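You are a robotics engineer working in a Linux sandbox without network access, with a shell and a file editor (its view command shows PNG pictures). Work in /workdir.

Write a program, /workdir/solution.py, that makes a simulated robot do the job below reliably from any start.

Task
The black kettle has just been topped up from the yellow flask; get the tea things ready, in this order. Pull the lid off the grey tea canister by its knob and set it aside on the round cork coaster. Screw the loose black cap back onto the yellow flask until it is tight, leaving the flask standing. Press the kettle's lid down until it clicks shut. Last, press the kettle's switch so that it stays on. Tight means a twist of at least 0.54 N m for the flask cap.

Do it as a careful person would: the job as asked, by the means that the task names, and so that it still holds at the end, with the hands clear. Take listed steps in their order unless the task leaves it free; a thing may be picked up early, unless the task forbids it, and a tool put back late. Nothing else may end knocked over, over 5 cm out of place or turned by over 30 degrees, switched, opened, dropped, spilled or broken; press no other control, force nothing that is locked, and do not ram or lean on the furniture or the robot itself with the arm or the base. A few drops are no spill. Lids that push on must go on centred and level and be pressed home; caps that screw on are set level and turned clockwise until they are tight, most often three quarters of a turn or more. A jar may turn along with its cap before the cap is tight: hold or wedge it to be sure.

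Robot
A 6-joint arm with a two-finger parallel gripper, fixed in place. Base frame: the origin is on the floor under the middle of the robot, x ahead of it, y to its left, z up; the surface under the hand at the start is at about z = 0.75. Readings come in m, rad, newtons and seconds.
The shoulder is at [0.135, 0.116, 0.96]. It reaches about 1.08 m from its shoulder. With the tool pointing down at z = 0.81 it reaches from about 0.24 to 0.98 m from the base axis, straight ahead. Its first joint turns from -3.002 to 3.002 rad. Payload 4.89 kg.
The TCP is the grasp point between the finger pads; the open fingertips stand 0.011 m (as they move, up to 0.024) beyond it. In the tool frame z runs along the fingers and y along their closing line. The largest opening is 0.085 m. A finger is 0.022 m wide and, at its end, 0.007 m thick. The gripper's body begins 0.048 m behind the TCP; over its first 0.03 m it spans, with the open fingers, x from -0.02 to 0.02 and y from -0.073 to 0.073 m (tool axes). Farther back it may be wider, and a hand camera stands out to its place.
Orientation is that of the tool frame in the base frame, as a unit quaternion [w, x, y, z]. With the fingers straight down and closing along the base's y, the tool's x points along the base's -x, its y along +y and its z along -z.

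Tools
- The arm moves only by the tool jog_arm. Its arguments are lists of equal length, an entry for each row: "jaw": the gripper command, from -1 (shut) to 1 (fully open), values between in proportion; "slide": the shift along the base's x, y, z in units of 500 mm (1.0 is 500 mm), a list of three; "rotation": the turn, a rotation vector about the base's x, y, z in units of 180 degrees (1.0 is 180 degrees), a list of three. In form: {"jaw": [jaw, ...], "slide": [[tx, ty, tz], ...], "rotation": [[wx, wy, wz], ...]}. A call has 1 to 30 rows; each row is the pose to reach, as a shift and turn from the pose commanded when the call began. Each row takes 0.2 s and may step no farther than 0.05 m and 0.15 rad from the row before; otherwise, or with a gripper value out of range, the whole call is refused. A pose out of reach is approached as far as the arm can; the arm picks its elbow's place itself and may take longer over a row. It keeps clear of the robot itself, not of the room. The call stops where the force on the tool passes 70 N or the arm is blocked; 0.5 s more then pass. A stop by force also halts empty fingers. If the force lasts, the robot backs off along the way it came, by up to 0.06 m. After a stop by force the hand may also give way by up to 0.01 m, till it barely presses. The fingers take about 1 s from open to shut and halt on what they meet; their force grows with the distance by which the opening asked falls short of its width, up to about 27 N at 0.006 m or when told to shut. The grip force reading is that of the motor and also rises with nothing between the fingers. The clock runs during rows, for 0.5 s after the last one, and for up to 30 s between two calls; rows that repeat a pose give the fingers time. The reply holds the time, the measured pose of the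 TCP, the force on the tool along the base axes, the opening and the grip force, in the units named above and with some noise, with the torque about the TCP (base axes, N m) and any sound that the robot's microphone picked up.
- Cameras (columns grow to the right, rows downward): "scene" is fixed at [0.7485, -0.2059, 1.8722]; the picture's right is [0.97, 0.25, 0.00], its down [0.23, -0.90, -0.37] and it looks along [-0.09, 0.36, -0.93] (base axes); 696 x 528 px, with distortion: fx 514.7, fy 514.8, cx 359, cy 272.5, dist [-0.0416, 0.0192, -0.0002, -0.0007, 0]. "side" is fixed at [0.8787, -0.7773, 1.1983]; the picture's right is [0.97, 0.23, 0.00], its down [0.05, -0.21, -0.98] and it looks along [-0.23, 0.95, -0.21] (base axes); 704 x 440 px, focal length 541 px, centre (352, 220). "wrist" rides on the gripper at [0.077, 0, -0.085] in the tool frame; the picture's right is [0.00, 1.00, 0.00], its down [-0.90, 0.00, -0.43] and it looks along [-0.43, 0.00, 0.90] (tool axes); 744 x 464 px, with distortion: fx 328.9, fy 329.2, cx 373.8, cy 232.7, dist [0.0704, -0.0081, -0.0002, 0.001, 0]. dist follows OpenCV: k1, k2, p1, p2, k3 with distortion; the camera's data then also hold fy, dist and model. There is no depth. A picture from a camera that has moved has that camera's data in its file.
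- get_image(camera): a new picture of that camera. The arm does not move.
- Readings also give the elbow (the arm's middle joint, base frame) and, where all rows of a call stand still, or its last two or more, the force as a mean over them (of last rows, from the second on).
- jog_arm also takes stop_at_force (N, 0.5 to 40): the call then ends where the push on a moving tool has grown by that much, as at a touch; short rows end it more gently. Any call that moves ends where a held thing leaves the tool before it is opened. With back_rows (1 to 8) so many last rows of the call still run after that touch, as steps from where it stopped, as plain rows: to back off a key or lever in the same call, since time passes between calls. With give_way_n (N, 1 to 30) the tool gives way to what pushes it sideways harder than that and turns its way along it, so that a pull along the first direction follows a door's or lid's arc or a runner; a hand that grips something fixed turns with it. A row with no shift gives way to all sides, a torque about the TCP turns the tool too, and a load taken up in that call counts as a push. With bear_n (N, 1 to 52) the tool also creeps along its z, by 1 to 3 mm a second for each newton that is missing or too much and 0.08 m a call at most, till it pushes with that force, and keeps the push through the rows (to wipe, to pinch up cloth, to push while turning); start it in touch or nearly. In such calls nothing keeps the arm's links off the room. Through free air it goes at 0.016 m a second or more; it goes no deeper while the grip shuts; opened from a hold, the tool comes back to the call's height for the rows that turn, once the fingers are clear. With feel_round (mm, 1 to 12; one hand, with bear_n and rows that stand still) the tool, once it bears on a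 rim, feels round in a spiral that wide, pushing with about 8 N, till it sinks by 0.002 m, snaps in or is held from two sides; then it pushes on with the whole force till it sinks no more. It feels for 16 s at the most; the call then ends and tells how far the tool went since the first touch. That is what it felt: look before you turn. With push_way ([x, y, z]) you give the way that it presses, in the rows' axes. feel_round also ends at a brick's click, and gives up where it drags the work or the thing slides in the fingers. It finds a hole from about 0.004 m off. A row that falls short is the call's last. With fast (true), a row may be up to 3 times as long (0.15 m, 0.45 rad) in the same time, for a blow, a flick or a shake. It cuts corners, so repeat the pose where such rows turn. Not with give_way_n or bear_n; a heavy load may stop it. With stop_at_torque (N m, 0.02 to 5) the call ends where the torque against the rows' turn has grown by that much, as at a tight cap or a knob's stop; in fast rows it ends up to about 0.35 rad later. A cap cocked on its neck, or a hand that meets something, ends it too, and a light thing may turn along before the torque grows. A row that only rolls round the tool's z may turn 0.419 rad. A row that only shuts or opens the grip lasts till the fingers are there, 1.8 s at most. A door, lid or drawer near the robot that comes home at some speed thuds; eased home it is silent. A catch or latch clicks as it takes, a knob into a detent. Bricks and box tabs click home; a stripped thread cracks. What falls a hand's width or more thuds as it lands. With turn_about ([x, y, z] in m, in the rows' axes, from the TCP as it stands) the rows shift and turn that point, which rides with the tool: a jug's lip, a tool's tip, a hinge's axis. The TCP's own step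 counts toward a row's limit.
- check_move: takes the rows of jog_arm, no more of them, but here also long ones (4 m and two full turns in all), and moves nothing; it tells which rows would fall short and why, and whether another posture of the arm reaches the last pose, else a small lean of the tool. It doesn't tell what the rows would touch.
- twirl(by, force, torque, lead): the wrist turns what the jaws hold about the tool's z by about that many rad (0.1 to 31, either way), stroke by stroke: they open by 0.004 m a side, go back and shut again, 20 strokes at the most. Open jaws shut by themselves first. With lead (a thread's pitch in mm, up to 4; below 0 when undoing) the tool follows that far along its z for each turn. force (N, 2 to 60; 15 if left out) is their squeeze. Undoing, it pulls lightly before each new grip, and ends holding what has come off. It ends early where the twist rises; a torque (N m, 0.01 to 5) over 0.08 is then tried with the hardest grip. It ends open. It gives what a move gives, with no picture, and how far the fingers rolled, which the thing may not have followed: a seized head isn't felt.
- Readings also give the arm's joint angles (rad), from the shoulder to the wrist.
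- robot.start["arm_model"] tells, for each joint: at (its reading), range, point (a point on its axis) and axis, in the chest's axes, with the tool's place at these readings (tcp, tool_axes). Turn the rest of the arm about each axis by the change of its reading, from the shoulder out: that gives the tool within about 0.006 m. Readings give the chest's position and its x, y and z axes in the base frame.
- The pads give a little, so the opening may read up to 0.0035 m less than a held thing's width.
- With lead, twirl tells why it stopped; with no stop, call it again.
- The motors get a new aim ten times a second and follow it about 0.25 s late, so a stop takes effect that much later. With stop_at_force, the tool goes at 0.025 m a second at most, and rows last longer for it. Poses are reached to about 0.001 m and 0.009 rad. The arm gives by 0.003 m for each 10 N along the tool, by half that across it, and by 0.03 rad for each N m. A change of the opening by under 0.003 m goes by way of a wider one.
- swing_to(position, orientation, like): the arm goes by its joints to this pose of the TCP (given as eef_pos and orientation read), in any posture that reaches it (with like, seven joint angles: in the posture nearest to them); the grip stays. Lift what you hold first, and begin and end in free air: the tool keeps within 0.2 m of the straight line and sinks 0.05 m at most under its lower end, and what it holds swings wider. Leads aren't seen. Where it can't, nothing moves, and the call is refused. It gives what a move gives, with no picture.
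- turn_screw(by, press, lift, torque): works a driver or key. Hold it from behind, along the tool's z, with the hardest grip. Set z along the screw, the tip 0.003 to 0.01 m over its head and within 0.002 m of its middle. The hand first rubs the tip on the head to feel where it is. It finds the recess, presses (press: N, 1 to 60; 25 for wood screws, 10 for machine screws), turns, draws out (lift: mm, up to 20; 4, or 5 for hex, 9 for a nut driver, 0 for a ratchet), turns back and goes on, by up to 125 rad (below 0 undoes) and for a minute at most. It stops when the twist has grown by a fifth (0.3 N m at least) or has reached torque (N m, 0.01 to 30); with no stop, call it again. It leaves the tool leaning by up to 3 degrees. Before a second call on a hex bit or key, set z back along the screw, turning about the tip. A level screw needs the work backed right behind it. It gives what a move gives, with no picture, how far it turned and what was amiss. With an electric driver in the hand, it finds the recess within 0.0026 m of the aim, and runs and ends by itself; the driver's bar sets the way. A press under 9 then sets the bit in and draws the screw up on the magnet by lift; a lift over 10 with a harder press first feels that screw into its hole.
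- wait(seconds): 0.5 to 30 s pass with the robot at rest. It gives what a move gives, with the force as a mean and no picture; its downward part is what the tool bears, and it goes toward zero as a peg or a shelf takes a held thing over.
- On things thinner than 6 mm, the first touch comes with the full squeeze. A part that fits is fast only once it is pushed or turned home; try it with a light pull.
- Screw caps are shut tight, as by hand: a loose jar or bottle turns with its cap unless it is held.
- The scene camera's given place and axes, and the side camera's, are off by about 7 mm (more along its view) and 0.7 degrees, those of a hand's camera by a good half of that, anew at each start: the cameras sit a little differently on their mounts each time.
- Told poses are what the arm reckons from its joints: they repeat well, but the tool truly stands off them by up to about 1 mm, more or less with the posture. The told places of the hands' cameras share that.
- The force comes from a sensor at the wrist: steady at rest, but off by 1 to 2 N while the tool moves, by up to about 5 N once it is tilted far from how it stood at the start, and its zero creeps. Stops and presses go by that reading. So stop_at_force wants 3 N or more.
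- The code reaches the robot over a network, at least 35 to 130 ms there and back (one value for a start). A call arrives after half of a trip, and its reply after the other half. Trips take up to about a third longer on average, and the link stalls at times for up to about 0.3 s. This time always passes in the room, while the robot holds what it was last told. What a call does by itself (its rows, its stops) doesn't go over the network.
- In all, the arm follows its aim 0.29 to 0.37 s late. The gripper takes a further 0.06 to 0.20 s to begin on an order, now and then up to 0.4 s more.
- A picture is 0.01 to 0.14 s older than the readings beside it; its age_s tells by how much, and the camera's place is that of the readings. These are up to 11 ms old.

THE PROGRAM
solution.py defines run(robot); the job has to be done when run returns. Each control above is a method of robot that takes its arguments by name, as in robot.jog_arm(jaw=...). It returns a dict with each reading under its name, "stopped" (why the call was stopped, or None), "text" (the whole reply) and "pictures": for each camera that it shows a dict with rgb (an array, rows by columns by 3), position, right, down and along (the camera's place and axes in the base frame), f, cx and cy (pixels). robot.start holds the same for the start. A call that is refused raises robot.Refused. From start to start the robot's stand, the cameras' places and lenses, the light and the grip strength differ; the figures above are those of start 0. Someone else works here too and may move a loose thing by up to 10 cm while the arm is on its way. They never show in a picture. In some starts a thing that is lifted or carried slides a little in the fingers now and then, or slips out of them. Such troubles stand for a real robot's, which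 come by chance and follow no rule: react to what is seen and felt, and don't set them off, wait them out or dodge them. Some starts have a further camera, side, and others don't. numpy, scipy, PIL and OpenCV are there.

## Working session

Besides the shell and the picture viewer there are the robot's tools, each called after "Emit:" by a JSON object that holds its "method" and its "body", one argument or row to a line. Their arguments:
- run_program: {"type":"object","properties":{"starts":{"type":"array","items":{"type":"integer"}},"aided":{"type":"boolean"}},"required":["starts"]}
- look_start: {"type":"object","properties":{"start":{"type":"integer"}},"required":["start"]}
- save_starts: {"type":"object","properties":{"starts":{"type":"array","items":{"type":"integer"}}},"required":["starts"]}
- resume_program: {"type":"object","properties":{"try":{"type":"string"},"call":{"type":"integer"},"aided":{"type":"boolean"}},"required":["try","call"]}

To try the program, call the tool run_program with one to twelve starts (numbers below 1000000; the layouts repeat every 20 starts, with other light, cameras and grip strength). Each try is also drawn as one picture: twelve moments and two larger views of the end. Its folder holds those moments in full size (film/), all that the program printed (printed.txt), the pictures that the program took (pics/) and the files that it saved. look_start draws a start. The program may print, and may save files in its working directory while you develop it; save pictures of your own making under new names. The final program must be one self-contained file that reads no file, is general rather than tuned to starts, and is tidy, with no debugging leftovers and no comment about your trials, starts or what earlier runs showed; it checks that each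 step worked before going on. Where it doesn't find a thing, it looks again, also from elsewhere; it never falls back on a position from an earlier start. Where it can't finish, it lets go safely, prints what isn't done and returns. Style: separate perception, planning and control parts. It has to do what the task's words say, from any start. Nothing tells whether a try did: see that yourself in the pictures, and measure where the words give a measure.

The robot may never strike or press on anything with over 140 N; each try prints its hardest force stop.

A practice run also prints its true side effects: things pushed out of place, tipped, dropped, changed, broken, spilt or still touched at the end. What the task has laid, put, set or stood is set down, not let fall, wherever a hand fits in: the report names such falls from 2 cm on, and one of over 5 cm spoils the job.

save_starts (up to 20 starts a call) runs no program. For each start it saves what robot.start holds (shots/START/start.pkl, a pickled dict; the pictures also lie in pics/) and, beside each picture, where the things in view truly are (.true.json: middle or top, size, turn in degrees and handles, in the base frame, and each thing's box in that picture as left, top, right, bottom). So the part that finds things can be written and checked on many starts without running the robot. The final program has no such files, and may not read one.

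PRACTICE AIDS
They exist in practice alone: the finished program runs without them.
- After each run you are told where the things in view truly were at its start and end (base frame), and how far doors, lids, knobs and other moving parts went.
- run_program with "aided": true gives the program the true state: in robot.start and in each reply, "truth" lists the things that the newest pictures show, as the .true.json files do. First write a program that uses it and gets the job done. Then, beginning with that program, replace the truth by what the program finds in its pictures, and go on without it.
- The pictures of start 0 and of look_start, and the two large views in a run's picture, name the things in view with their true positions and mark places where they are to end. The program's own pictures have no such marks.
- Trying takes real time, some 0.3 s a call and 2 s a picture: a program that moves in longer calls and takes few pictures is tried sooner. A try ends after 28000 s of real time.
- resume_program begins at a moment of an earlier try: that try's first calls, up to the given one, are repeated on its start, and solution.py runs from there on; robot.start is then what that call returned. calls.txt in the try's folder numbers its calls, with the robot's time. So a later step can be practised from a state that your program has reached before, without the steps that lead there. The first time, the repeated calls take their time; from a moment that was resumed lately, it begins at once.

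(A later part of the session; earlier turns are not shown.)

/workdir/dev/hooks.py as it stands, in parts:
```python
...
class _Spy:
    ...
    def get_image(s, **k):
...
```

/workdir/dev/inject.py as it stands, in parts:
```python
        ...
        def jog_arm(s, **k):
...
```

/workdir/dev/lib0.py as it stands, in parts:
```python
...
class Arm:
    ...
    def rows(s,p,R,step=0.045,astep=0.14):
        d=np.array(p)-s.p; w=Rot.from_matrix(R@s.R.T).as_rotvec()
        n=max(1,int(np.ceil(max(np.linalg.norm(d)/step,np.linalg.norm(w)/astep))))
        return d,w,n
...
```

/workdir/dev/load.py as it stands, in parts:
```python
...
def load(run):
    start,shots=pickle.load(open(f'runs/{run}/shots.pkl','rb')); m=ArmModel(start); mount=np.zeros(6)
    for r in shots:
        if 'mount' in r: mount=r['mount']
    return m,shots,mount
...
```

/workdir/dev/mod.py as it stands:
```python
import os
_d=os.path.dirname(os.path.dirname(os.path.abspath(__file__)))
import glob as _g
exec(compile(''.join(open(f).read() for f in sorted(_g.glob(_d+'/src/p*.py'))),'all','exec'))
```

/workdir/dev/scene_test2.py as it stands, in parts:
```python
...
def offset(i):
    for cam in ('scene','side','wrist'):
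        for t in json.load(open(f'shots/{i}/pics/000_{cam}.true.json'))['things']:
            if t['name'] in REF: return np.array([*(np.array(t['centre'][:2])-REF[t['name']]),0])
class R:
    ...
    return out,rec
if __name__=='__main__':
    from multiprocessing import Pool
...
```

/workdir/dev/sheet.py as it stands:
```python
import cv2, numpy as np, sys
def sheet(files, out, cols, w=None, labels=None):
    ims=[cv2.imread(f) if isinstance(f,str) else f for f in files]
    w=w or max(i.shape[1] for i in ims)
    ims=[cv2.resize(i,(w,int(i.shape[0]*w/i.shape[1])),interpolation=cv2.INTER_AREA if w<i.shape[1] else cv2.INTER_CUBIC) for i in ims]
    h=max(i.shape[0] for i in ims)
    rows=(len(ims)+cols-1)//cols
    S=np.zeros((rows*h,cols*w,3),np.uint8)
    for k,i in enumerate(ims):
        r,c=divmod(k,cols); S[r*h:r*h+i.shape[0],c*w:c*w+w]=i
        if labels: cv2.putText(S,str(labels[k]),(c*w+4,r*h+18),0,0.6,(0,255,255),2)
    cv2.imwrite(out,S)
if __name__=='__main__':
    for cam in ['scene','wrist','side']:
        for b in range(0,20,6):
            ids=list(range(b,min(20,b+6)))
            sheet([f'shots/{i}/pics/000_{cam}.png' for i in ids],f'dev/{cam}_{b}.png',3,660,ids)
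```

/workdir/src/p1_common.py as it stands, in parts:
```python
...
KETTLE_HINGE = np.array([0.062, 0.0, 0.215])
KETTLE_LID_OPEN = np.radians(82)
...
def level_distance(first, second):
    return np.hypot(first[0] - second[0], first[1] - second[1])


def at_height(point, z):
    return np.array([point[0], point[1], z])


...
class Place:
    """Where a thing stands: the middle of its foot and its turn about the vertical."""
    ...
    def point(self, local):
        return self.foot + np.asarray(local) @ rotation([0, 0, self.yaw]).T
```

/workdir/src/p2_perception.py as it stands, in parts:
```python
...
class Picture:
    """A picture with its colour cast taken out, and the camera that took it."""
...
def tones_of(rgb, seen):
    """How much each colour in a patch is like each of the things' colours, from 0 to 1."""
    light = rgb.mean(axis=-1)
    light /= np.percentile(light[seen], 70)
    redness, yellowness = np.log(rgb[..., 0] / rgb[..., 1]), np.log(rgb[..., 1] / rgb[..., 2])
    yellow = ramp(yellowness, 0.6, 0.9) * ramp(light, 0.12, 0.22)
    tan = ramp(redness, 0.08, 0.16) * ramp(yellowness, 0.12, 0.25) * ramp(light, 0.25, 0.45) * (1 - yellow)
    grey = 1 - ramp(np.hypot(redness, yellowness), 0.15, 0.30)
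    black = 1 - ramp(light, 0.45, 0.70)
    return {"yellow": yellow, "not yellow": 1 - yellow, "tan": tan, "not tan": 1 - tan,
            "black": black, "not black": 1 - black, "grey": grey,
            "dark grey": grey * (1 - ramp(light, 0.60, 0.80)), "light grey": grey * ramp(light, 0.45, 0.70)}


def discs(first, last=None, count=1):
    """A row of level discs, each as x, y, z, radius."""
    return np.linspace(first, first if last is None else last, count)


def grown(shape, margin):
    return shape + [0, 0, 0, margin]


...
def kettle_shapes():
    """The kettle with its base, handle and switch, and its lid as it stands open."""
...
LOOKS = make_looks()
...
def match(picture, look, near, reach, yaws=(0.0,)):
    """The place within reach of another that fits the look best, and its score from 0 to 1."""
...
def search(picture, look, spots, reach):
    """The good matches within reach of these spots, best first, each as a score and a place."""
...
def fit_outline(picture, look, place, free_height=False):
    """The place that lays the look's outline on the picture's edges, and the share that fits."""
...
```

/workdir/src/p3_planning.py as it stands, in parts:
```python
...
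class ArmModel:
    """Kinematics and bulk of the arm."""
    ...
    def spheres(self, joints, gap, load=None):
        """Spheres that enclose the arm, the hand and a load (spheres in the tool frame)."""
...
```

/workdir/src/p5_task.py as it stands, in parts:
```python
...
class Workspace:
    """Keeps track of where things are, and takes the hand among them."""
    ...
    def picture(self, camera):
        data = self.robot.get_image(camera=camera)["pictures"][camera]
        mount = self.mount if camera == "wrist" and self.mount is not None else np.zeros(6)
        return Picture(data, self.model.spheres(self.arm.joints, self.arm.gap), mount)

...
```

```bash
cd /workdir && cat > dev/kyaw.py <<'EOF'
import sys,pickle; sys.path.insert(0,'dev')
from mod import *
from scene_test2 import offset,R
def one(i):
    s=pickle.load(open(f'shots/{i}/start.pkl','rb')); sp=Workspace(R(s)); p=np.array([.582,.33,.75])+offset(i)
    pic=sp.picture('scene'); look=LOOKS['kettle']; yaws=np.arange(60)*np.pi/30
    sc=np.array([match(pic,look,p,.04,[y])[0] for y in yaws]); k=sc.argmax(); d=(np.degrees(yaws)+180)%360-180
    return i,d[k],sc[k],sc[abs(d)>30].max(),d[abs(d)>30][sc[abs(d)>30].argmax()]
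from multiprocessing import Pool
cv2.setNumThreads(1)
with Pool(2) as P: r=np.array(P.map(one,range(100)))
print(np.unique(r[:,1].round(),return_counts=True)); ratio=r[:,3]/r[:,2]; print(np.percentile(ratio,[0,50,90,100]).round(2)); print(r[np.argsort(-ratio)[:6]].round(2))
EOF
OMP_NUM_THREADS=1 python3 dev/kyaw.py
cat > dev/kw.py <<'EOF'
import sys,pickle,glob; sys.path.insert(0,'dev')
from mod import *
from sheet import sheet
ims=[];names=[]
for run,idx in (('030_start25',0),('023_start4',0),('023_start4',1),('030_start54',0)):
    st,shots=pickle.load(open(f'runs/{run}/shots.pkl','rb')); m=ArmModel(st)
    ks=[s for s in shots if 'wrist' in s['pictures'] and any(f[0]=='kettle' for f in s.get('fits',[]))]
    s=ks[idx]; d=s['pictures']['wrist']; im=(255*(np.array(d['rgb'])[...,::-1]/255.)**.6).astype(np.uint8).copy()
    ims.append(im); names.append(run)
    mount=next(x['mount'] for x in shots if 'mount' in x)
    for mt in (np.zeros(6),mount):
        pic=Picture(d,m.spheres(np.array(s['arm']['joint angles'])[m.moving],s['arm']['finger_gap']),mt)
        p=s['fits'][-1][1]; yaws=np.arange(60)*np.pi/30
        sc=np.array([match(pic,LOOKS['kettle'],p,.04,[y])[0] for y in yaws])
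        print(run,(sc*100).round().astype(int).tolist())
sheet(ims,'dev/a.png',2,700,names)
EOF
python3 dev/kw.py
```

```text
(array([0., 6.]), array([91,  9]))
[0.56 0.72 0.81 0.93]
[[  7.     0.     0.38   0.36 -54.  ]
 [ 99.     0.     0.54   0.46 -60.  ]
 [ 89.     0.     0.5    0.43 -42.  ]
 [  4.     0.     0.57   0.49 -36.  ]
 [ 47.     0.     0.5    0.43 -36.  ]
 [ 39.     0.     0.48   0.41 -60.  ]]
030_start25 [37, 37, 36, 37, 35, 31, 31, 30, 31, 33, 34, 34, 34, 32, 30, 31, 31, 30, 28, 28, 26, 26, 27, 24, 20, 21, 23, 25, 26, 26, 23, 21, 20, 20, 21, 21, 23, 26, 27, 26, 26, 26, 26, 25, 25, 26, 25, 24, 22, 21, 21, 20, 21, 21, 22, 26, 31, 31, 33, 34]
030_start25 [36, 37, 37, 38, 36, 32, 32, 31, 32, 34, 35, 35, 36, 34, 33, 33, 32, 31, 30, 30, 27, 28, 29, 26, 21, 22, 24, 25, 26, 27, 25, 23, 22, 22, 22, 22, 25, 29, 28, 27, 27, 28, 27, 27, 26, 26, 27, 24, 24, 23, 22, 22, 22, 22, 22, 27, 32, 33, 33, 35]
023_start4 [50, 44, 29, 37, 39, 39, 36, 33, 32, 32, 36, 37, 35, 35, 34, 36, 35, 33, 31, 32, 32, 28, 27, 28, 29, 27, 27, 24, 20, 20, 23, 27, 32, 34, 32, 30, 29, 30, 33, 36, 40, 41, 43, 43, 43, 45, 47, 46, 40, 36, 32, 30, 30, 34, 37, 36, 33, 27, 27, 37]
023_start4 [49, 46, 31, 37, 39, 39, 36, 33, 31, 31, 35, 37, 35, 34, 34, 35, 35, 33, 31, 31, 31, 28, 28, 28, 29, 27, 25, 23, 17, 18, 22, 26, 30, 32, 30, 29, 27, 29, 32, 35, 39, 41, 42, 43, 41, 44, 45, 45, 40, 34, 31, 29, 30, 34, 37, 36, 33, 27, 28, 37]
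023_start4 [43, 44, 45, 45, 42, 34, 30, 26, 24, 28, 33, 31, 27, 28, 30, 30, 31, 32, 33, 30, 32, 33, 32, 35, 40, 35, 29, 29, 29, 29, 28, 29, 29, 27, 27, 27, 26, 22, 21, 24, 26, 25, 25, 23, 23, 25, 29, 32, 33, 36, 34, 29, 30, 32, 33, 34, 37, 38, 40, 41]
023_start4 [42, 43, 43, 43, 41, 32, 29, 25, 24, 28, 32, 29, 26, 29, 29, 29, 29, 32, 32, 29, 32, 32, 31, 32, 38, 35, 28, 28, 28, 28, 26, 27, 27, 26, 26, 25, 25, 22, 22, 24, 26, 25, 23, 23, 24, 25, 28, 31, 31, 35, 33, 29, 29, 31, 32, 34, 36, 38, 39, 40]
030_start54 [35, 37, 33, 34, 33, 30, 29, 29, 29, 31, 33, 33, 32, 31, 30, 30, 32, 30, 29, 28, 26, 27, 26, 24, 20, 20, 21, 25, 26, 26, 23, 20, 18, 19, 20, 20, 22, 24, 24, 25, 28, 27, 26, 25, 25, 25, 26, 25, 24, 22, 22, 22, 20, 19, 19, 24, 29, 30, 30, 31]
030_start54 [36, 37, 34, 36, 34, 31, 30, 30, 29, 32, 33, 33, 33, 31, 30, 30, 32, 31, 29, 28, 27, 27, 27, 24, 21, 20, 22, 25, 27, 26, 23, 20, 18, 19, 21, 20, 22, 25, 24, 26, 28, 27, 26, 26, 25, 25, 25, 26, 24, 23, 23, 22, 20, 19, 20, 24, 29, 31, 31, 31]
```

View /workdir/dev/a.png

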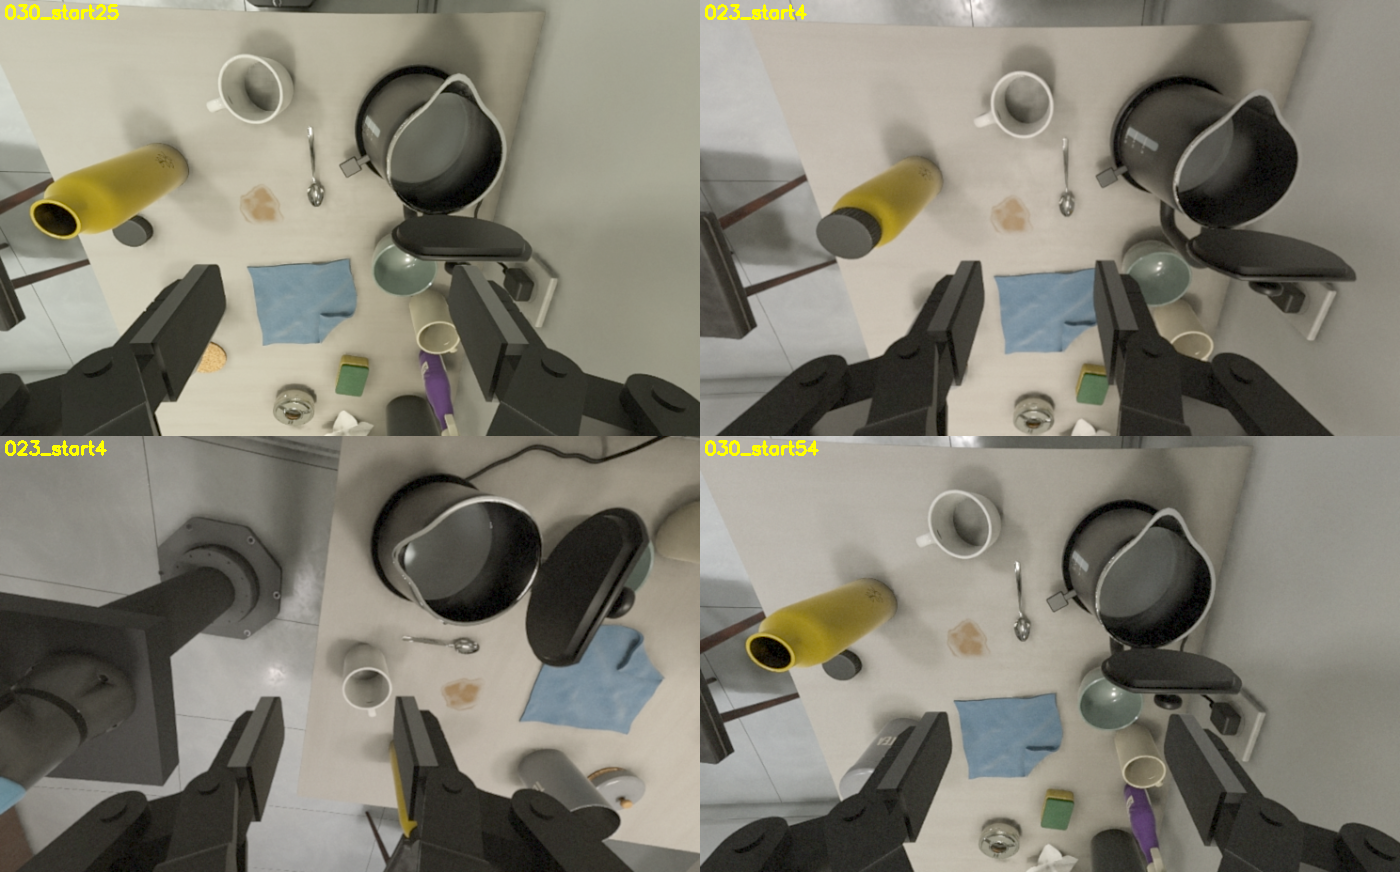

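```bash
cd /workdir && cat > dev/kw2.py <<'EOF'
import sys,pickle,glob; sys.path.insert(0,'dev')
from mod import *
from scene_test2 import offset,R
kettle,lid=kettle_shapes(); both=np.vstack([kettle,lid]); old=LOOKS['kettle']
from dataclasses import replace
V={'old':old,'union':replace(old,layers=[(both,'black'),(grown(both,.015),'not black')]),
   'layer':replace(old,layers=[(kettle,'black'),(lid,'black'),(grown(both,.015),'not black')])}
yaws=np.arange(60)*np.pi/30; d=(np.degrees(yaws)+180)%360-180
def curve(pic,look,p):
    r=[match(pic,look,p,.04,[y]) for y in yaws]; sc=np.array([x[0] for x in r]); k=sc.argmax()
    pl,sh=fit_outline(pic,look,r[k][1])
    return sc[k],sc[abs(d)>13].max()/sc[abs(d)<7].max(),sh,(np.degrees(pl.yaw)+180)%360-180,*((pl.foot-p)[:2]*1000)
def wrist(run):
    st,shots=pickle.load(open(f'{run}/shots.pkl','rb')); m=ArmModel(st); out=[]
    n=int(run.split('start')[1]); p=np.array([.582,.33,.75])+offset(n)
    mount=next((x['mount'] for x in shots if 'mount' in x),None)
    for s in shots:
        if 'wrist' in s['pictures'] and any(f[0]=='kettle' for f in s.get('fits',[])) and s['arm']['finger_gap']>.03:
            pic=Picture(s['pictures']['wrist'],m.spheres(np.array(s['arm']['joint angles'])[m.moving],s['arm']['finger_gap']),mount)
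            out.append({k:curve(pic,l,p) for k,l in V.items()})
    return out
def scene(i):
    s=pickle.load(open(f'shots/{i}/start.pkl','rb')); pic=Workspace(R(s)).picture('scene'); p=np.array([.582,.33,.75])+offset(i); o={}
    zone=[at_height(z,.75) for z in product(np.arange(0.40, 1.2, 0.15), np.arange(-0.45, 0.5, 0.15)) if np.hypot(*z) < 1.17]
    for k,l in V.items():
        r=search(pic,replace(l,least_score=0),zone,.08)
        t=[x for x in r if level_distance(x[1].foot,p)<.05]; f=[x[0] for x in r if level_distance(x[1].foot,p)>.06]
        o[k]=(t[0][0] if t else 0,max(f+[0]),max(f+[0])/(t[0][0] if t else 1e-3),(np.degrees(t[0][1].yaw)+180)%360-180 if t else 99)
    return [o]
if __name__=='__main__':
    from multiprocessing import Pool
    cv2.setNumThreads(1); np.set_printoptions(suppress=True,linewidth=150)
    with Pool(2) as P:
        for f,args in ((wrist,sorted(glob.glob('runs/02[2-5]_start*')+glob.glob('runs/03*'))),(scene,range(100))):
            r=sum(P.map(f,args),[]); print(f.__name__,len(r))
            for k in V: print(k,'\n',np.percentile([x[k] for x in r],[0,5,50,95,100],axis=0).T.round(2))
EOF
OMP_NUM_THREADS=1 timeout 575 python3 dev/kw2.py
```

```text
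(no output)
```

```bash
cd /workdir && pgrep -af kw2; ls -la dev/kw2.py src; python3 - <<'EOF'
import sys,time; sys.path.insert(0,'dev')
import kw2
t=time.time(); r=kw2.wrist('runs/030_start25'); print(time.time()-t); print(r)
t=time.time(); print(kw2.scene(23), time.time()-t)
EOF
```

```text
-rw-r--r-- 1 agent agent 2376 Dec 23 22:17 dev/kw2.py

src:
total 80
drwxr-xr-x 2 agent agent  4096 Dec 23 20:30 .
drwxr-xr-x 8 agent agent  4096 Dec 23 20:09 ..
-rw-r--r-- 1 agent agent  3088 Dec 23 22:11 p1_common.py
-rw-r--r-- 1 agent agent 15343 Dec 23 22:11 p2_perception.py
-rw-r--r-- 1 agent agent 20602 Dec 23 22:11 p3_planning.py
-rw-r--r-- 1 agent agent  5614 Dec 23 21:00 p4_control.py
-rw-r--r-- 1 agent agent 20029 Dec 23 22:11 p5_task.py
4.690233469009399
[{'old': (np.float32(0.37503), np.float32(0.9804006), np.float64(0.4458919399909455), np.float64(-0.24150222896940932), np.float64(0.7312554321900477), np.float64(0.05826312171486325)), 'union': (np.float32(0.35950497), np.float32(0.7725049), np.float64(0.45152646334474367), np.float64(-0.6535547878757484), np.float64(0.9331306351658131), np.float64(0.082377468537842)), 'layer': (np.float32(0.30218846), np.float32(0.76021236), np.float64(0.4402719452987183), np.float64(-0.2456923365215573), np.float64(0.7901246457325817), np.float64(0.06862665248108524))}, {'old': (np.float32(0.40102443), np.float32(0.9632944), np.float64(0.5639599121290505), np.float64(-0.3474494659646439), np.float64(0.6718315556294985), np.float64(0.449413750823191)), 'union': (np.float32(0.33192906), np.float32(0.955839), np.float64(0.5120138100017984), np.float64(-0.6317815933840905), np.float64(1.0320279402585841), np.float64(0.5964222101075278)), 'layer': (np.float32(0.29138228), np.float32(0.9251365), np.float64(0.559624476325997), np.float64(-0.34042721134349563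), np.float64(0.6803354149145235), np.float64(0.4525973309551512))}]
[{'old': (np.float32(0.52239394), np.float32(0.17249772), np.float32(0.33020622), np.float64(0.0)), 'union': (np.float32(0.5058358), np.float32(0.15547556), np.float32(0.30736372), np.float64(0.0)), 'layer': (np.float32(0.3626482), np.float32(0.13181107), np.float32(0.36346814), np.float64(0.0))}] 13.316812992095947
```

```bash
cd /workdir && cat > dev/kov.py <<'EOF'
import sys,pickle,glob; sys.path.insert(0,'dev')
from mod import *
from scene_test2 import offset
from sheet import sheet
ims=[];names=[]
for run,idx in (('030_start25',0),('030_start25',1),('023_start4',0),('023_start4',1)):
    st,shots=pickle.load(open(f'runs/{run}/shots.pkl','rb')); m=ArmModel(st)
    ks=[s for s in shots if 'wrist' in s['pictures'] and any(f[0]=='kettle' for f in s.get('fits',[]))]
    s=ks[idx]; d=s['pictures']['wrist']; im=(255*(np.array(d['rgb'])[...,::-1]/255.)**.6).astype(np.uint8).copy()
    mount=next(x['mount'] for x in shots if 'mount' in x)
    pic=Picture(d,m.spheres(np.array(s['arm']['joint angles'])[m.moving],s['arm']['finger_gap']),mount)
    pl=Place(np.array([.582,.33,.75])+offset(int(run.split('start')[1])))
    Z=2; im=cv2.resize(im,None,fx=Z,fy=Z,interpolation=cv2.INTER_CUBIC)
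    for shape,col in zip(kettle_shapes(),((0,0,255),(0,255,0))):
        mask=np.zeros(im.shape[:2],np.uint8)
        for x,y,z,r in shape:
            pts=pl.point(np.array([[x+r*np.cos(a),y+r*np.sin(a),z] for a in np.linspace(0,6.283,40)]))
            uv=cv2.projectPoints((pts-pic.position)@pic.axes,np.zeros(3),np.zeros(3),pic.lens,pic.distortion)[0][:,0]
            cv2.fillPoly(mask,[np.round(uv*Z+.5).astype(np.int32)],1)
        cv2.drawContours(im,cv2.findContours(mask,cv2.RETR_LIST,cv2.CHAIN_APPROX_NONE)[0],-1,col,1)
    ims.append(im[0:700,660:1460]); names.append(run)
sheet(ims,'dev/a.png',2,760,names)
EOF
python3 dev/kov.py
```

```text
(no output)
```

View /workdir/dev/a.png

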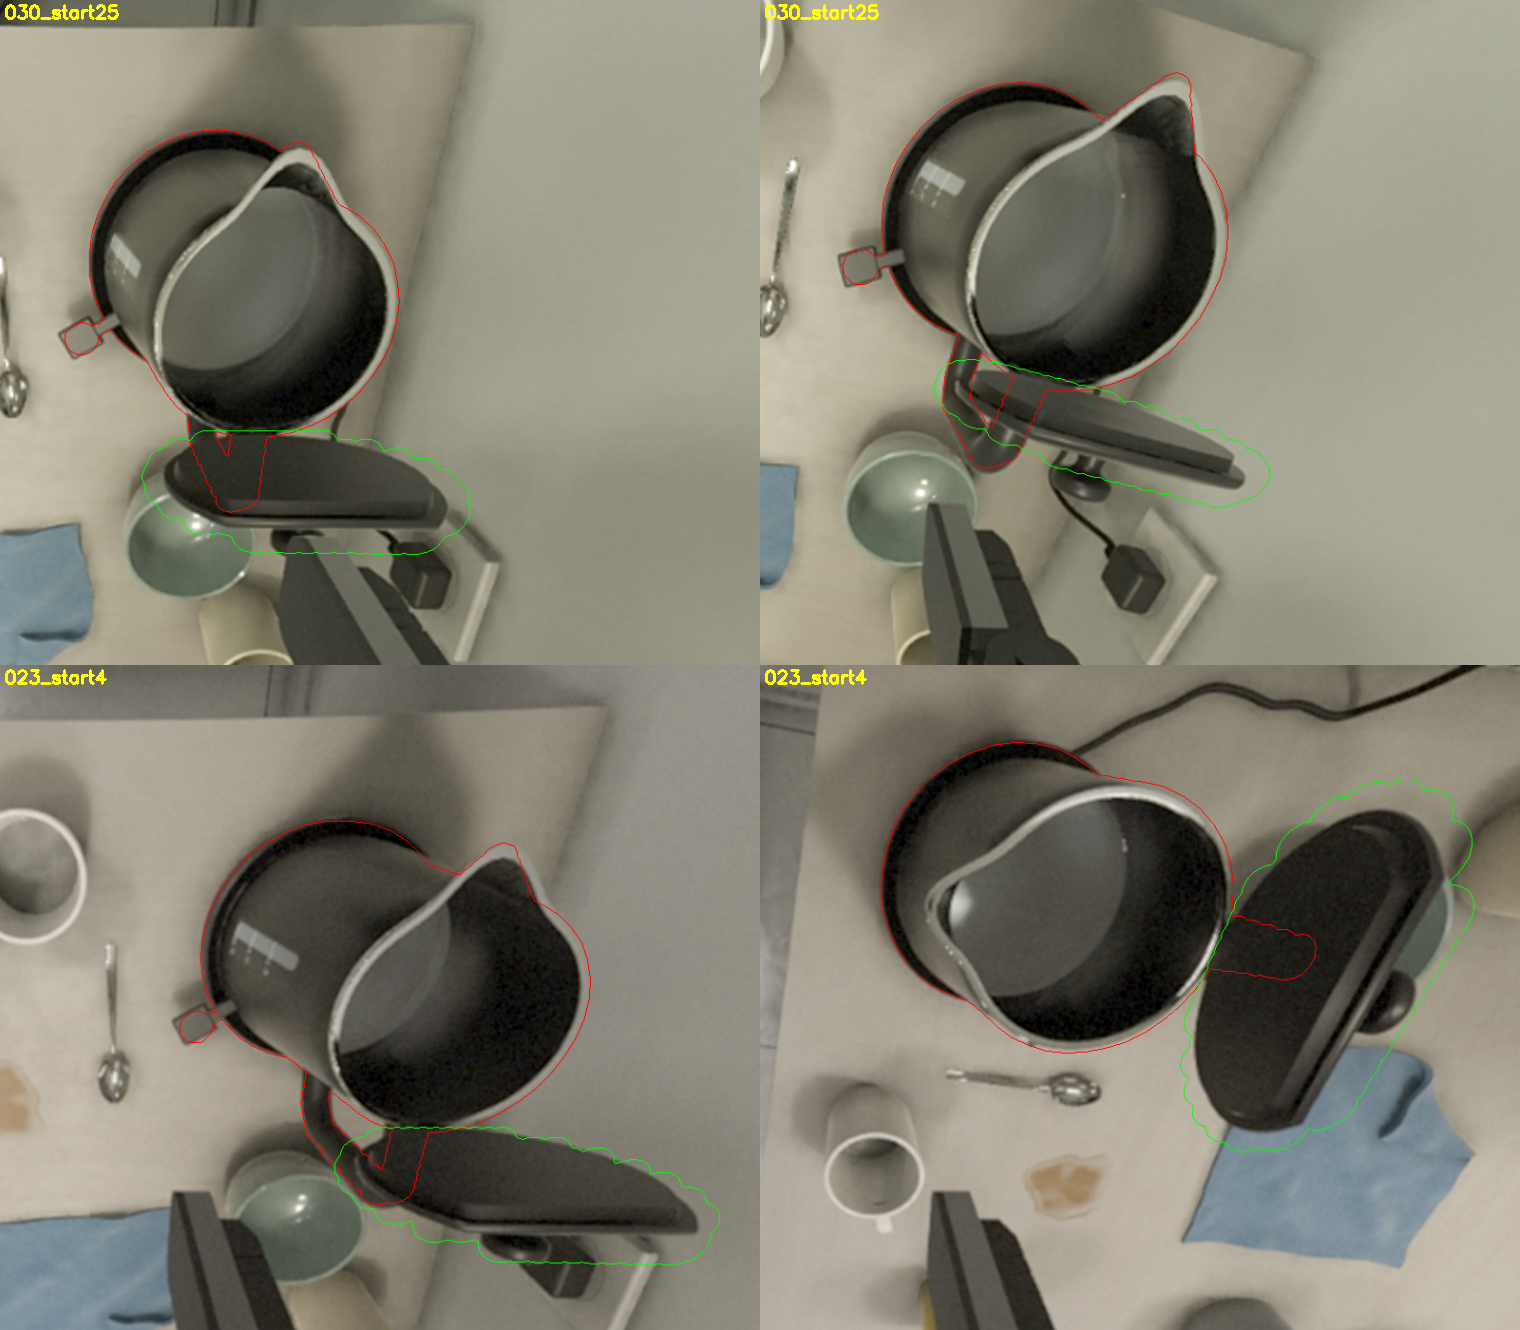

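```bash
cd /workdir && cat > dev/kfit.py <<'EOF'
import sys,pickle,glob; sys.path.insert(0,'dev')
from mod import *
from scene_test2 import offset,R
from dataclasses import replace
from scipy.optimize import minimize
kettle,_=kettle_shapes(); old=LOOKS['kettle']
def lidshape(c,Rr,o,t):
    along=np.array([-np.cos(KETTLE_LID_OPEN),0,np.sin(KETTLE_LID_OPEN)]); out=np.array([along[2],0,-along[0]])
    mid=KETTLE_HINGE+c*along+o*out; rows=[]
    for a in np.linspace(0.15,np.pi-0.15,14):
        m=mid+Rr*np.cos(a)*along; h=np.array([0,max(Rr*np.sin(a)-t,0),0])
        rows.append(discs((*m-h,t),(*m+h,t),14))
    return np.vstack(rows)
def look_of(x):
    both=np.vstack([kettle,lidshape(*x)]); return replace(old,layers=[(both,'black'),(grown(both,.015),'not black')])
def pics(run):
    st,shots=pickle.load(open(f'{run}/shots.pkl','rb')); m=ArmModel(st)
    p=np.array([.582,.33,.75])+offset(int(run.split('start')[1])); mount=next((x['mount'] for x in shots if 'mount' in x),None)
    for s in shots:
        if 'wrist' in s['pictures'] and any(f[0]=='kettle' for f in s.get('fits',[])) and s['arm']['finger_gap']>.03:
            yield Picture(s['pictures']['wrist'],m.spheres(np.array(s['arm']['joint angles'])[m.moving],s['arm']['finger_gap']),mount),p
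if __name__=='__main__':
    cv2.setNumThreads(1)
    P=[x for r in ('030_start25','023_start4','030_start54','030_start34','025_start20','025_start26') for x in pics('runs/'+r)]
    def f(x):
        l=look_of(np.array(x)/1000); return -np.mean([match(pic,l,p,.003)[0] for pic,p in P])
    print('old',np.mean([match(pic,old,p,.003)[0] for pic,p in P]))
    x0=np.array([58,56,0,6.]); r=minimize(f,x0,method='Nelder-Mead',options=dict(initial_simplex=np.vstack([x0,x0+3*np.eye(4)]),maxfev=120))
    print(r.x.round(1),-r.fun,-f(x0))
EOF
OMP_NUM_THREADS=1 timeout 400 python3 -u dev/kfit.py
```

```text
old 0.38616544
[59.4 59.5 -0.   7.3] 0.4230113625526428 0.39680436
```

```bash
cd /workdir && python3 - <<'EOF'
s=open('dev/kw2.py').read()
a=s.index("V={"); b=s.index("yaws=")
s=s[:a]+"from kfit import look_of\nV={'old':old,'union':look_of((.0595,.0595,0,.007))}\n"+s[b:]
s=s.replace("glob.glob('runs/02[2-5]_start*')","glob.glob('runs/02[35]_start*')").replace("range(100)","[7,23,25,54,67,69,73,87,88,99,4,89,47,39,64,66,75,42]+list(range(8,20))")
open('dev/kw2.py','w').write(s)
EOF
OMP_NUM_THREADS=1 timeout 560 python3 -u dev/kw2.py
```

```text
wrist 26
old 
 [[ 0.38  0.39  0.44  0.47  0.49]
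 [ 0.79  0.8   0.85  0.98  0.99]
 [ 0.45  0.46  0.52  0.56  0.58]
 [-0.75 -0.64 -0.29  0.12  9.77]
 [-2.13 -1.12  0.7   1.97  2.19]
 [-2.11 -0.99  0.23  3.24  3.99]]
union 
 [[ 0.38  0.38  0.4   0.53  0.58]
 [ 0.64  0.67  0.77  0.85  0.86]
 [ 0.51  0.53  0.56  0.6   0.74]
 [-0.47 -0.44 -0.12  0.2   0.27]
 [-2.02 -1.11  0.53  1.61  1.89]
 [-2.24 -1.1   0.16  3.13  3.93]]
scene 30
old 
 [[0.33 0.37 0.51 0.58 0.58]
 [0.08 0.12 0.18 0.32 0.38]
 [0.15 0.21 0.35 0.84 0.93]
 [0.   0.   0.   6.   6.  ]]
union 
 [[0.35 0.38 0.52 0.59 0.6 ]
 [0.08 0.1  0.18 0.31 0.38]
 [0.14 0.16 0.34 0.75 0.91]
 [0.   0.   0.   3.3  6.  ]]
```

```bash
cd /workdir && grep -n "shut_kettle" runs/030_start23/log.txt | cut -c1-200; tail -25 runs/030_start23/calls.txt | cut -c1-120
```

```text
147: 73 t147 persist/shut_kettle/set_gap n1 p[0.6, -0.0787, 1.0373] F[0.2, -0.2, -0.8] M[0.01, 0.04, 0.01] g0.0437  
152: 76 t152 shut_kettle/travel/reach n5 p[0.6328, 0.3331, 1.1399] F[-0.1, 0.0, 0.0] M[-0.01, -0.02, 0.02] g0.0437  
153: 77 t157 persist/shut_kettle n22 p[0.5968, 0.3332, 1.074] F[0.5, -1.0, -0.3] M[0.16, 0.02, 0.01] g0.0437  
154: 78 t162 persist/shut_kettle n21 p[0.5238, 0.3337, 1.0128] F[-0.1, -0.6, -0.6] M[0.07, -0.01, 0.02] g0.0437  ['heard: click']
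156: 79 t166 persist/shut_kettle/lower_to_touch n18 p[0.5239, 0.3339, 0.9938] F[-0.9, -0.9, 1.2] M[0.14, -0.1, 0.01] g0.0441 stopped in row 15: the force on the tool changed by as much as was ask 
157: 80 t168 persist/shut_kettle/back_off n7 p[0.5234, 0.334, 1.0736] F[-0.4, -0.8, -1.0] M[0.11, -0.05, 0.01] g0.0437  
66 138.1 s jog_arm
67 139.4 s jog_arm
68 140.6 s jog_arm
69 141.7 s jog_arm
70 142.8 s jog_arm
71 144.4 s jog_arm
72 145.9 s jog_arm
73 147.1 s jog_arm
74 149.8 s jog_arm
75 149.8 s get_image
76 152.1 s jog_arm
77 157.2 s jog_arm
78 162.2 s jog_arm
79 165.7 s jog_arm
80 167.8 s jog_arm
81 169.3 s jog_arm
82 171.3 s jog_arm
83 171.3 s get_image
84 176.6 s jog_arm
85 185.3 s jog_arm
86 189.5 s jog_arm
87 190.8 s jog_arm
88 194.0 s jog_arm
89 198.5 s jog_arm
90 198.6 s get_image
```

```bash
cd /workdir && cat > solution.py <<'EOF'
def run(robot):
    j = 2 * 0.044 / 0.085 - 1
    r = robot.jog_arm(jaw=[j] * 6, slide=[[0, 0, 0.04 * k] for k in range(1, 7)], rotation=[[0, 0, 0]] * 6)
    for s in (1, 5):
        r = robot.wait(seconds=s)
        r = robot.get_image(camera="scene")
        print([(t["name"], t.get("now")) for t in r["truth"] if "kettle" in t["name"]])
EOF
```

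```text
(no output)
```

Emit:
{"method": "resume_program", "body": {
  "try": "030_start23",
  "call": 77,
  "aided": true
}}

```text
start 23: the program ran to its end; ended at 166 s after 5 calls; force stops 0; side effects: none; picture: runs/031_start23/film.png
truly, at the start (base frame, m): canister middle [0.9, -0.08, 0.817], turned -90.0 degrees; yellow flask middle [0.6, -0.08, 0.856], turned -90.0 degrees; kettle lid middle [0.585, 0.331, 1.022], turned to 82.0 degrees (shut 0.0, open 82.0); kettle switch middle [0.587, 0.233, 0.788], turned to 0.0 degrees (shut 0.0, open 14.0); mug middle [0.48, 0.09, 0.797], turned -70.0 degrees
truly, at the end (base frame, m): canister middle [0.9, -0.08, 0.817], turned -90.0 degrees; yellow flask middle [0.6, -0.08, 0.856], turned -89.0 degrees; kettle lid middle [0.585, 0.331, 1.022], turned to 81.8 degrees (shut 0.0, open 82.0); kettle switch middle [0.587, 0.233, 0.788], turned to 0.0 degrees (shut 0.0, open 14.0); kettle base plug middle [0.73, 0.488, 0.9], turned 0.0 degrees; kettle middle [0.563, 0.33, 0.864], turned 0.0 degrees; kettle base middle [0.532, 0.33, 0.761], turned 0.0 degrees; kettle base cord middle [0.666, 0.457, 0.776]; slop bowl middle [0.765, 0.33, 0.785], turned -90.0 degrees
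truly, parts that move: kettle lid turns from 0 (shut) to 82 (open) degrees: 82 at the start, 81 to 82 on the way, 81.8 at the end; kettle switch turns from 0 (shut) to 14 (open) degrees: 0 at the start, 0 to 0 on the way, 0 at the end; middle desk drawer slides from 0 (shut) to 290 (open) mm: 0 at the start, 0 to 0 on the way, 0 at the end; surface cleaner bottle trigger turns from 0 (shut) to 20 (open) degrees: -0 at the start, -0 to -0 on the way, -0 at the end
[('kettle lid', 81.8), ('kettle switch', 0.0), ('kettle base plug', None), ('kettle', None), ('kettle base', None), ('kettle base cord', None)]
[('kettle lid', 81.8), ('kettle switch', 0.0), ('kettle base plug', None), ('kettle', None), ('kettle base', None), ('kettle base cord', None)]
```

```bash
cd /workdir && cat > solution.py <<'EOF'
import numpy as np
def run(robot):
    j = 2 * 0.044 / 0.085 - 1
    def go(d, n):
        r = robot.jog_arm(jaw=[j] * n, slide=[(np.array(d) * k / n / 0.5).tolist() for k in range(1, n + 1)], rotation=[[0, 0, 0]] * n)
        r2 = robot.get_image(camera="wrist")
        print(r["eef_pos"], r["contact_force"], [t.get("now") for t in r2["truth"] if t["name"] == "kettle lid"], [l for l in r["text"].splitlines() if l.startswith("heard")])
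    for dx, dz in ((-0.015, -0.003), (-0.03, -0.010), (-0.045, -0.022), (-0.058, -0.038)):
        go([dx, 0, dz], 10)
        go([0, 0, 0.09 - dz], 8)
        robot.wait(seconds=2)
        go([-dx + 0.03, 0, 0], 3)
        robot.jog_arm(jaw=[j] * 6, slide=[[0, 0, -0.03 * k] for k in range(1, 7)], rotation=[[0, 0, 0]] * 6)
        go([-0.03, 0, 0], 4)
EOF
```

```text
(no output)
```

Emit:
{"method": "resume_program", "body": {
  "try": "030_start23",
  "call": 77,
  "aided": true
}}

```text
start 23: the program ran to its end; ended at 208 s after 40 calls; force stops 0; side effects: none; picture: runs/032_start23/film.png
truly, at the start (base frame, m): canister middle [0.9, -0.08, 0.817], turned -90.0 degrees; yellow flask middle [0.6, -0.08, 0.856], turned -90.0 degrees; kettle lid middle [0.585, 0.331, 1.022], turned to 82.0 degrees (shut 0.0, open 82.0); kettle switch middle [0.587, 0.233, 0.788], turned to 0.0 degrees (shut 0.0, open 14.0); mug middle [0.48, 0.09, 0.797], turned -70.0 degrees
truly, at the end (base frame, m): canister middle [0.9, -0.08, 0.817], turned -90.0 degrees; yellow flask middle [0.6, -0.08, 0.856], turned -89.0 degrees; kettle lid middle [0.535, 0.331, 0.965], turned to -0.0 degrees (shut 0.0, open 82.0); kettle switch middle [0.587, 0.233, 0.788], turned to 0.0 degrees (shut 0.0, open 14.0); kettle middle [0.563, 0.33, 0.864], turned 0.0 degrees; kettle base plug middle [0.73, 0.488, 0.9], turned 0.0 degrees; kettle base middle [0.532, 0.33, 0.761], turned 0.0 degrees; kettle base cord middle [0.666, 0.457, 0.776]; slop bowl middle [0.765, 0.33, 0.785], turned -90.0 degrees; teaspoon middle [0.6, 0.17, 0.757], turned 2.0 degrees; mug middle [0.48, 0.09, 0.797], turned -70.0 degrees; mug middle [0.91, 0.41, 0.797], turned 40.0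 degrees; flask cap middle [0.6, -0.08, 0.954], turned 10.0 degrees
truly, parts that move: kettle lid turns from 0 (shut) to 82 (open) degrees: 82 at the start, -0 to 82 on the way, -0 at the end; kettle switch turns from 0 (shut) to 14 (open) degrees: 0 at the start, 0 to 0 on the way, 0 at the end; surface cleaner bottle trigger turns from 0 (shut) to 20 (open) degrees: -0 at the start, -0 to -0 on the way, -0 at the end
[0.5821, 0.3327, 1.0713] [0.4, 0.2, -0.4] [-0.0] ['heard: click']
[0.5813, 0.3327, 1.1637] [-0.5, -0.9, -1.3] [-0.0] []
[0.6268, 0.3333, 1.1636] [-0.5, -0.9, 0.1] [-0.0] []
[0.5964, 0.3326, 1.0737] [0.3, -0.6, -0.2] [-0.0] []
[0.5667, 0.3327, 1.0643] [0.3, -0.6, -0.8] [-0.0] []
[0.5664, 0.3329, 1.1636] [-0.2, -0.3, -0.8] [-0.0] []
[0.6264, 0.3325, 1.1634] [-0.9, 0.1, -0.8] [-0.0] []
[0.5971, 0.3335, 1.0735] [0.6, -0.8, -0.2] [-0.0] []
[0.5519, 0.3327, 1.0515] [0.2, -0.3, -0.6] [-0.0] []
[0.5516, 0.3331, 1.1639] [-0.1, -0.6, -0.6] [-0.0] []
[0.6272, 0.3331, 1.1632] [-0.1, -1.0, -0.6] [-0.0] []
[0.5967, 0.3328, 1.0738] [-0.1, -0.1, -1.1] [-0.0] []
[0.5383, 0.3333, 1.0357] [0.4, -1.0, -0.4] [-0.0] []
[0.5385, 0.3332, 1.1641] [-0.8, -0.9, -1.3] [-0.0] []
[0.6265, 0.3327, 1.164] [0.0, -0.8, -1.1] [-0.0] []
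[0.5968, 0.3325, 1.0736] [-0.4, -0.9, -0.7] [-0.0] []
```

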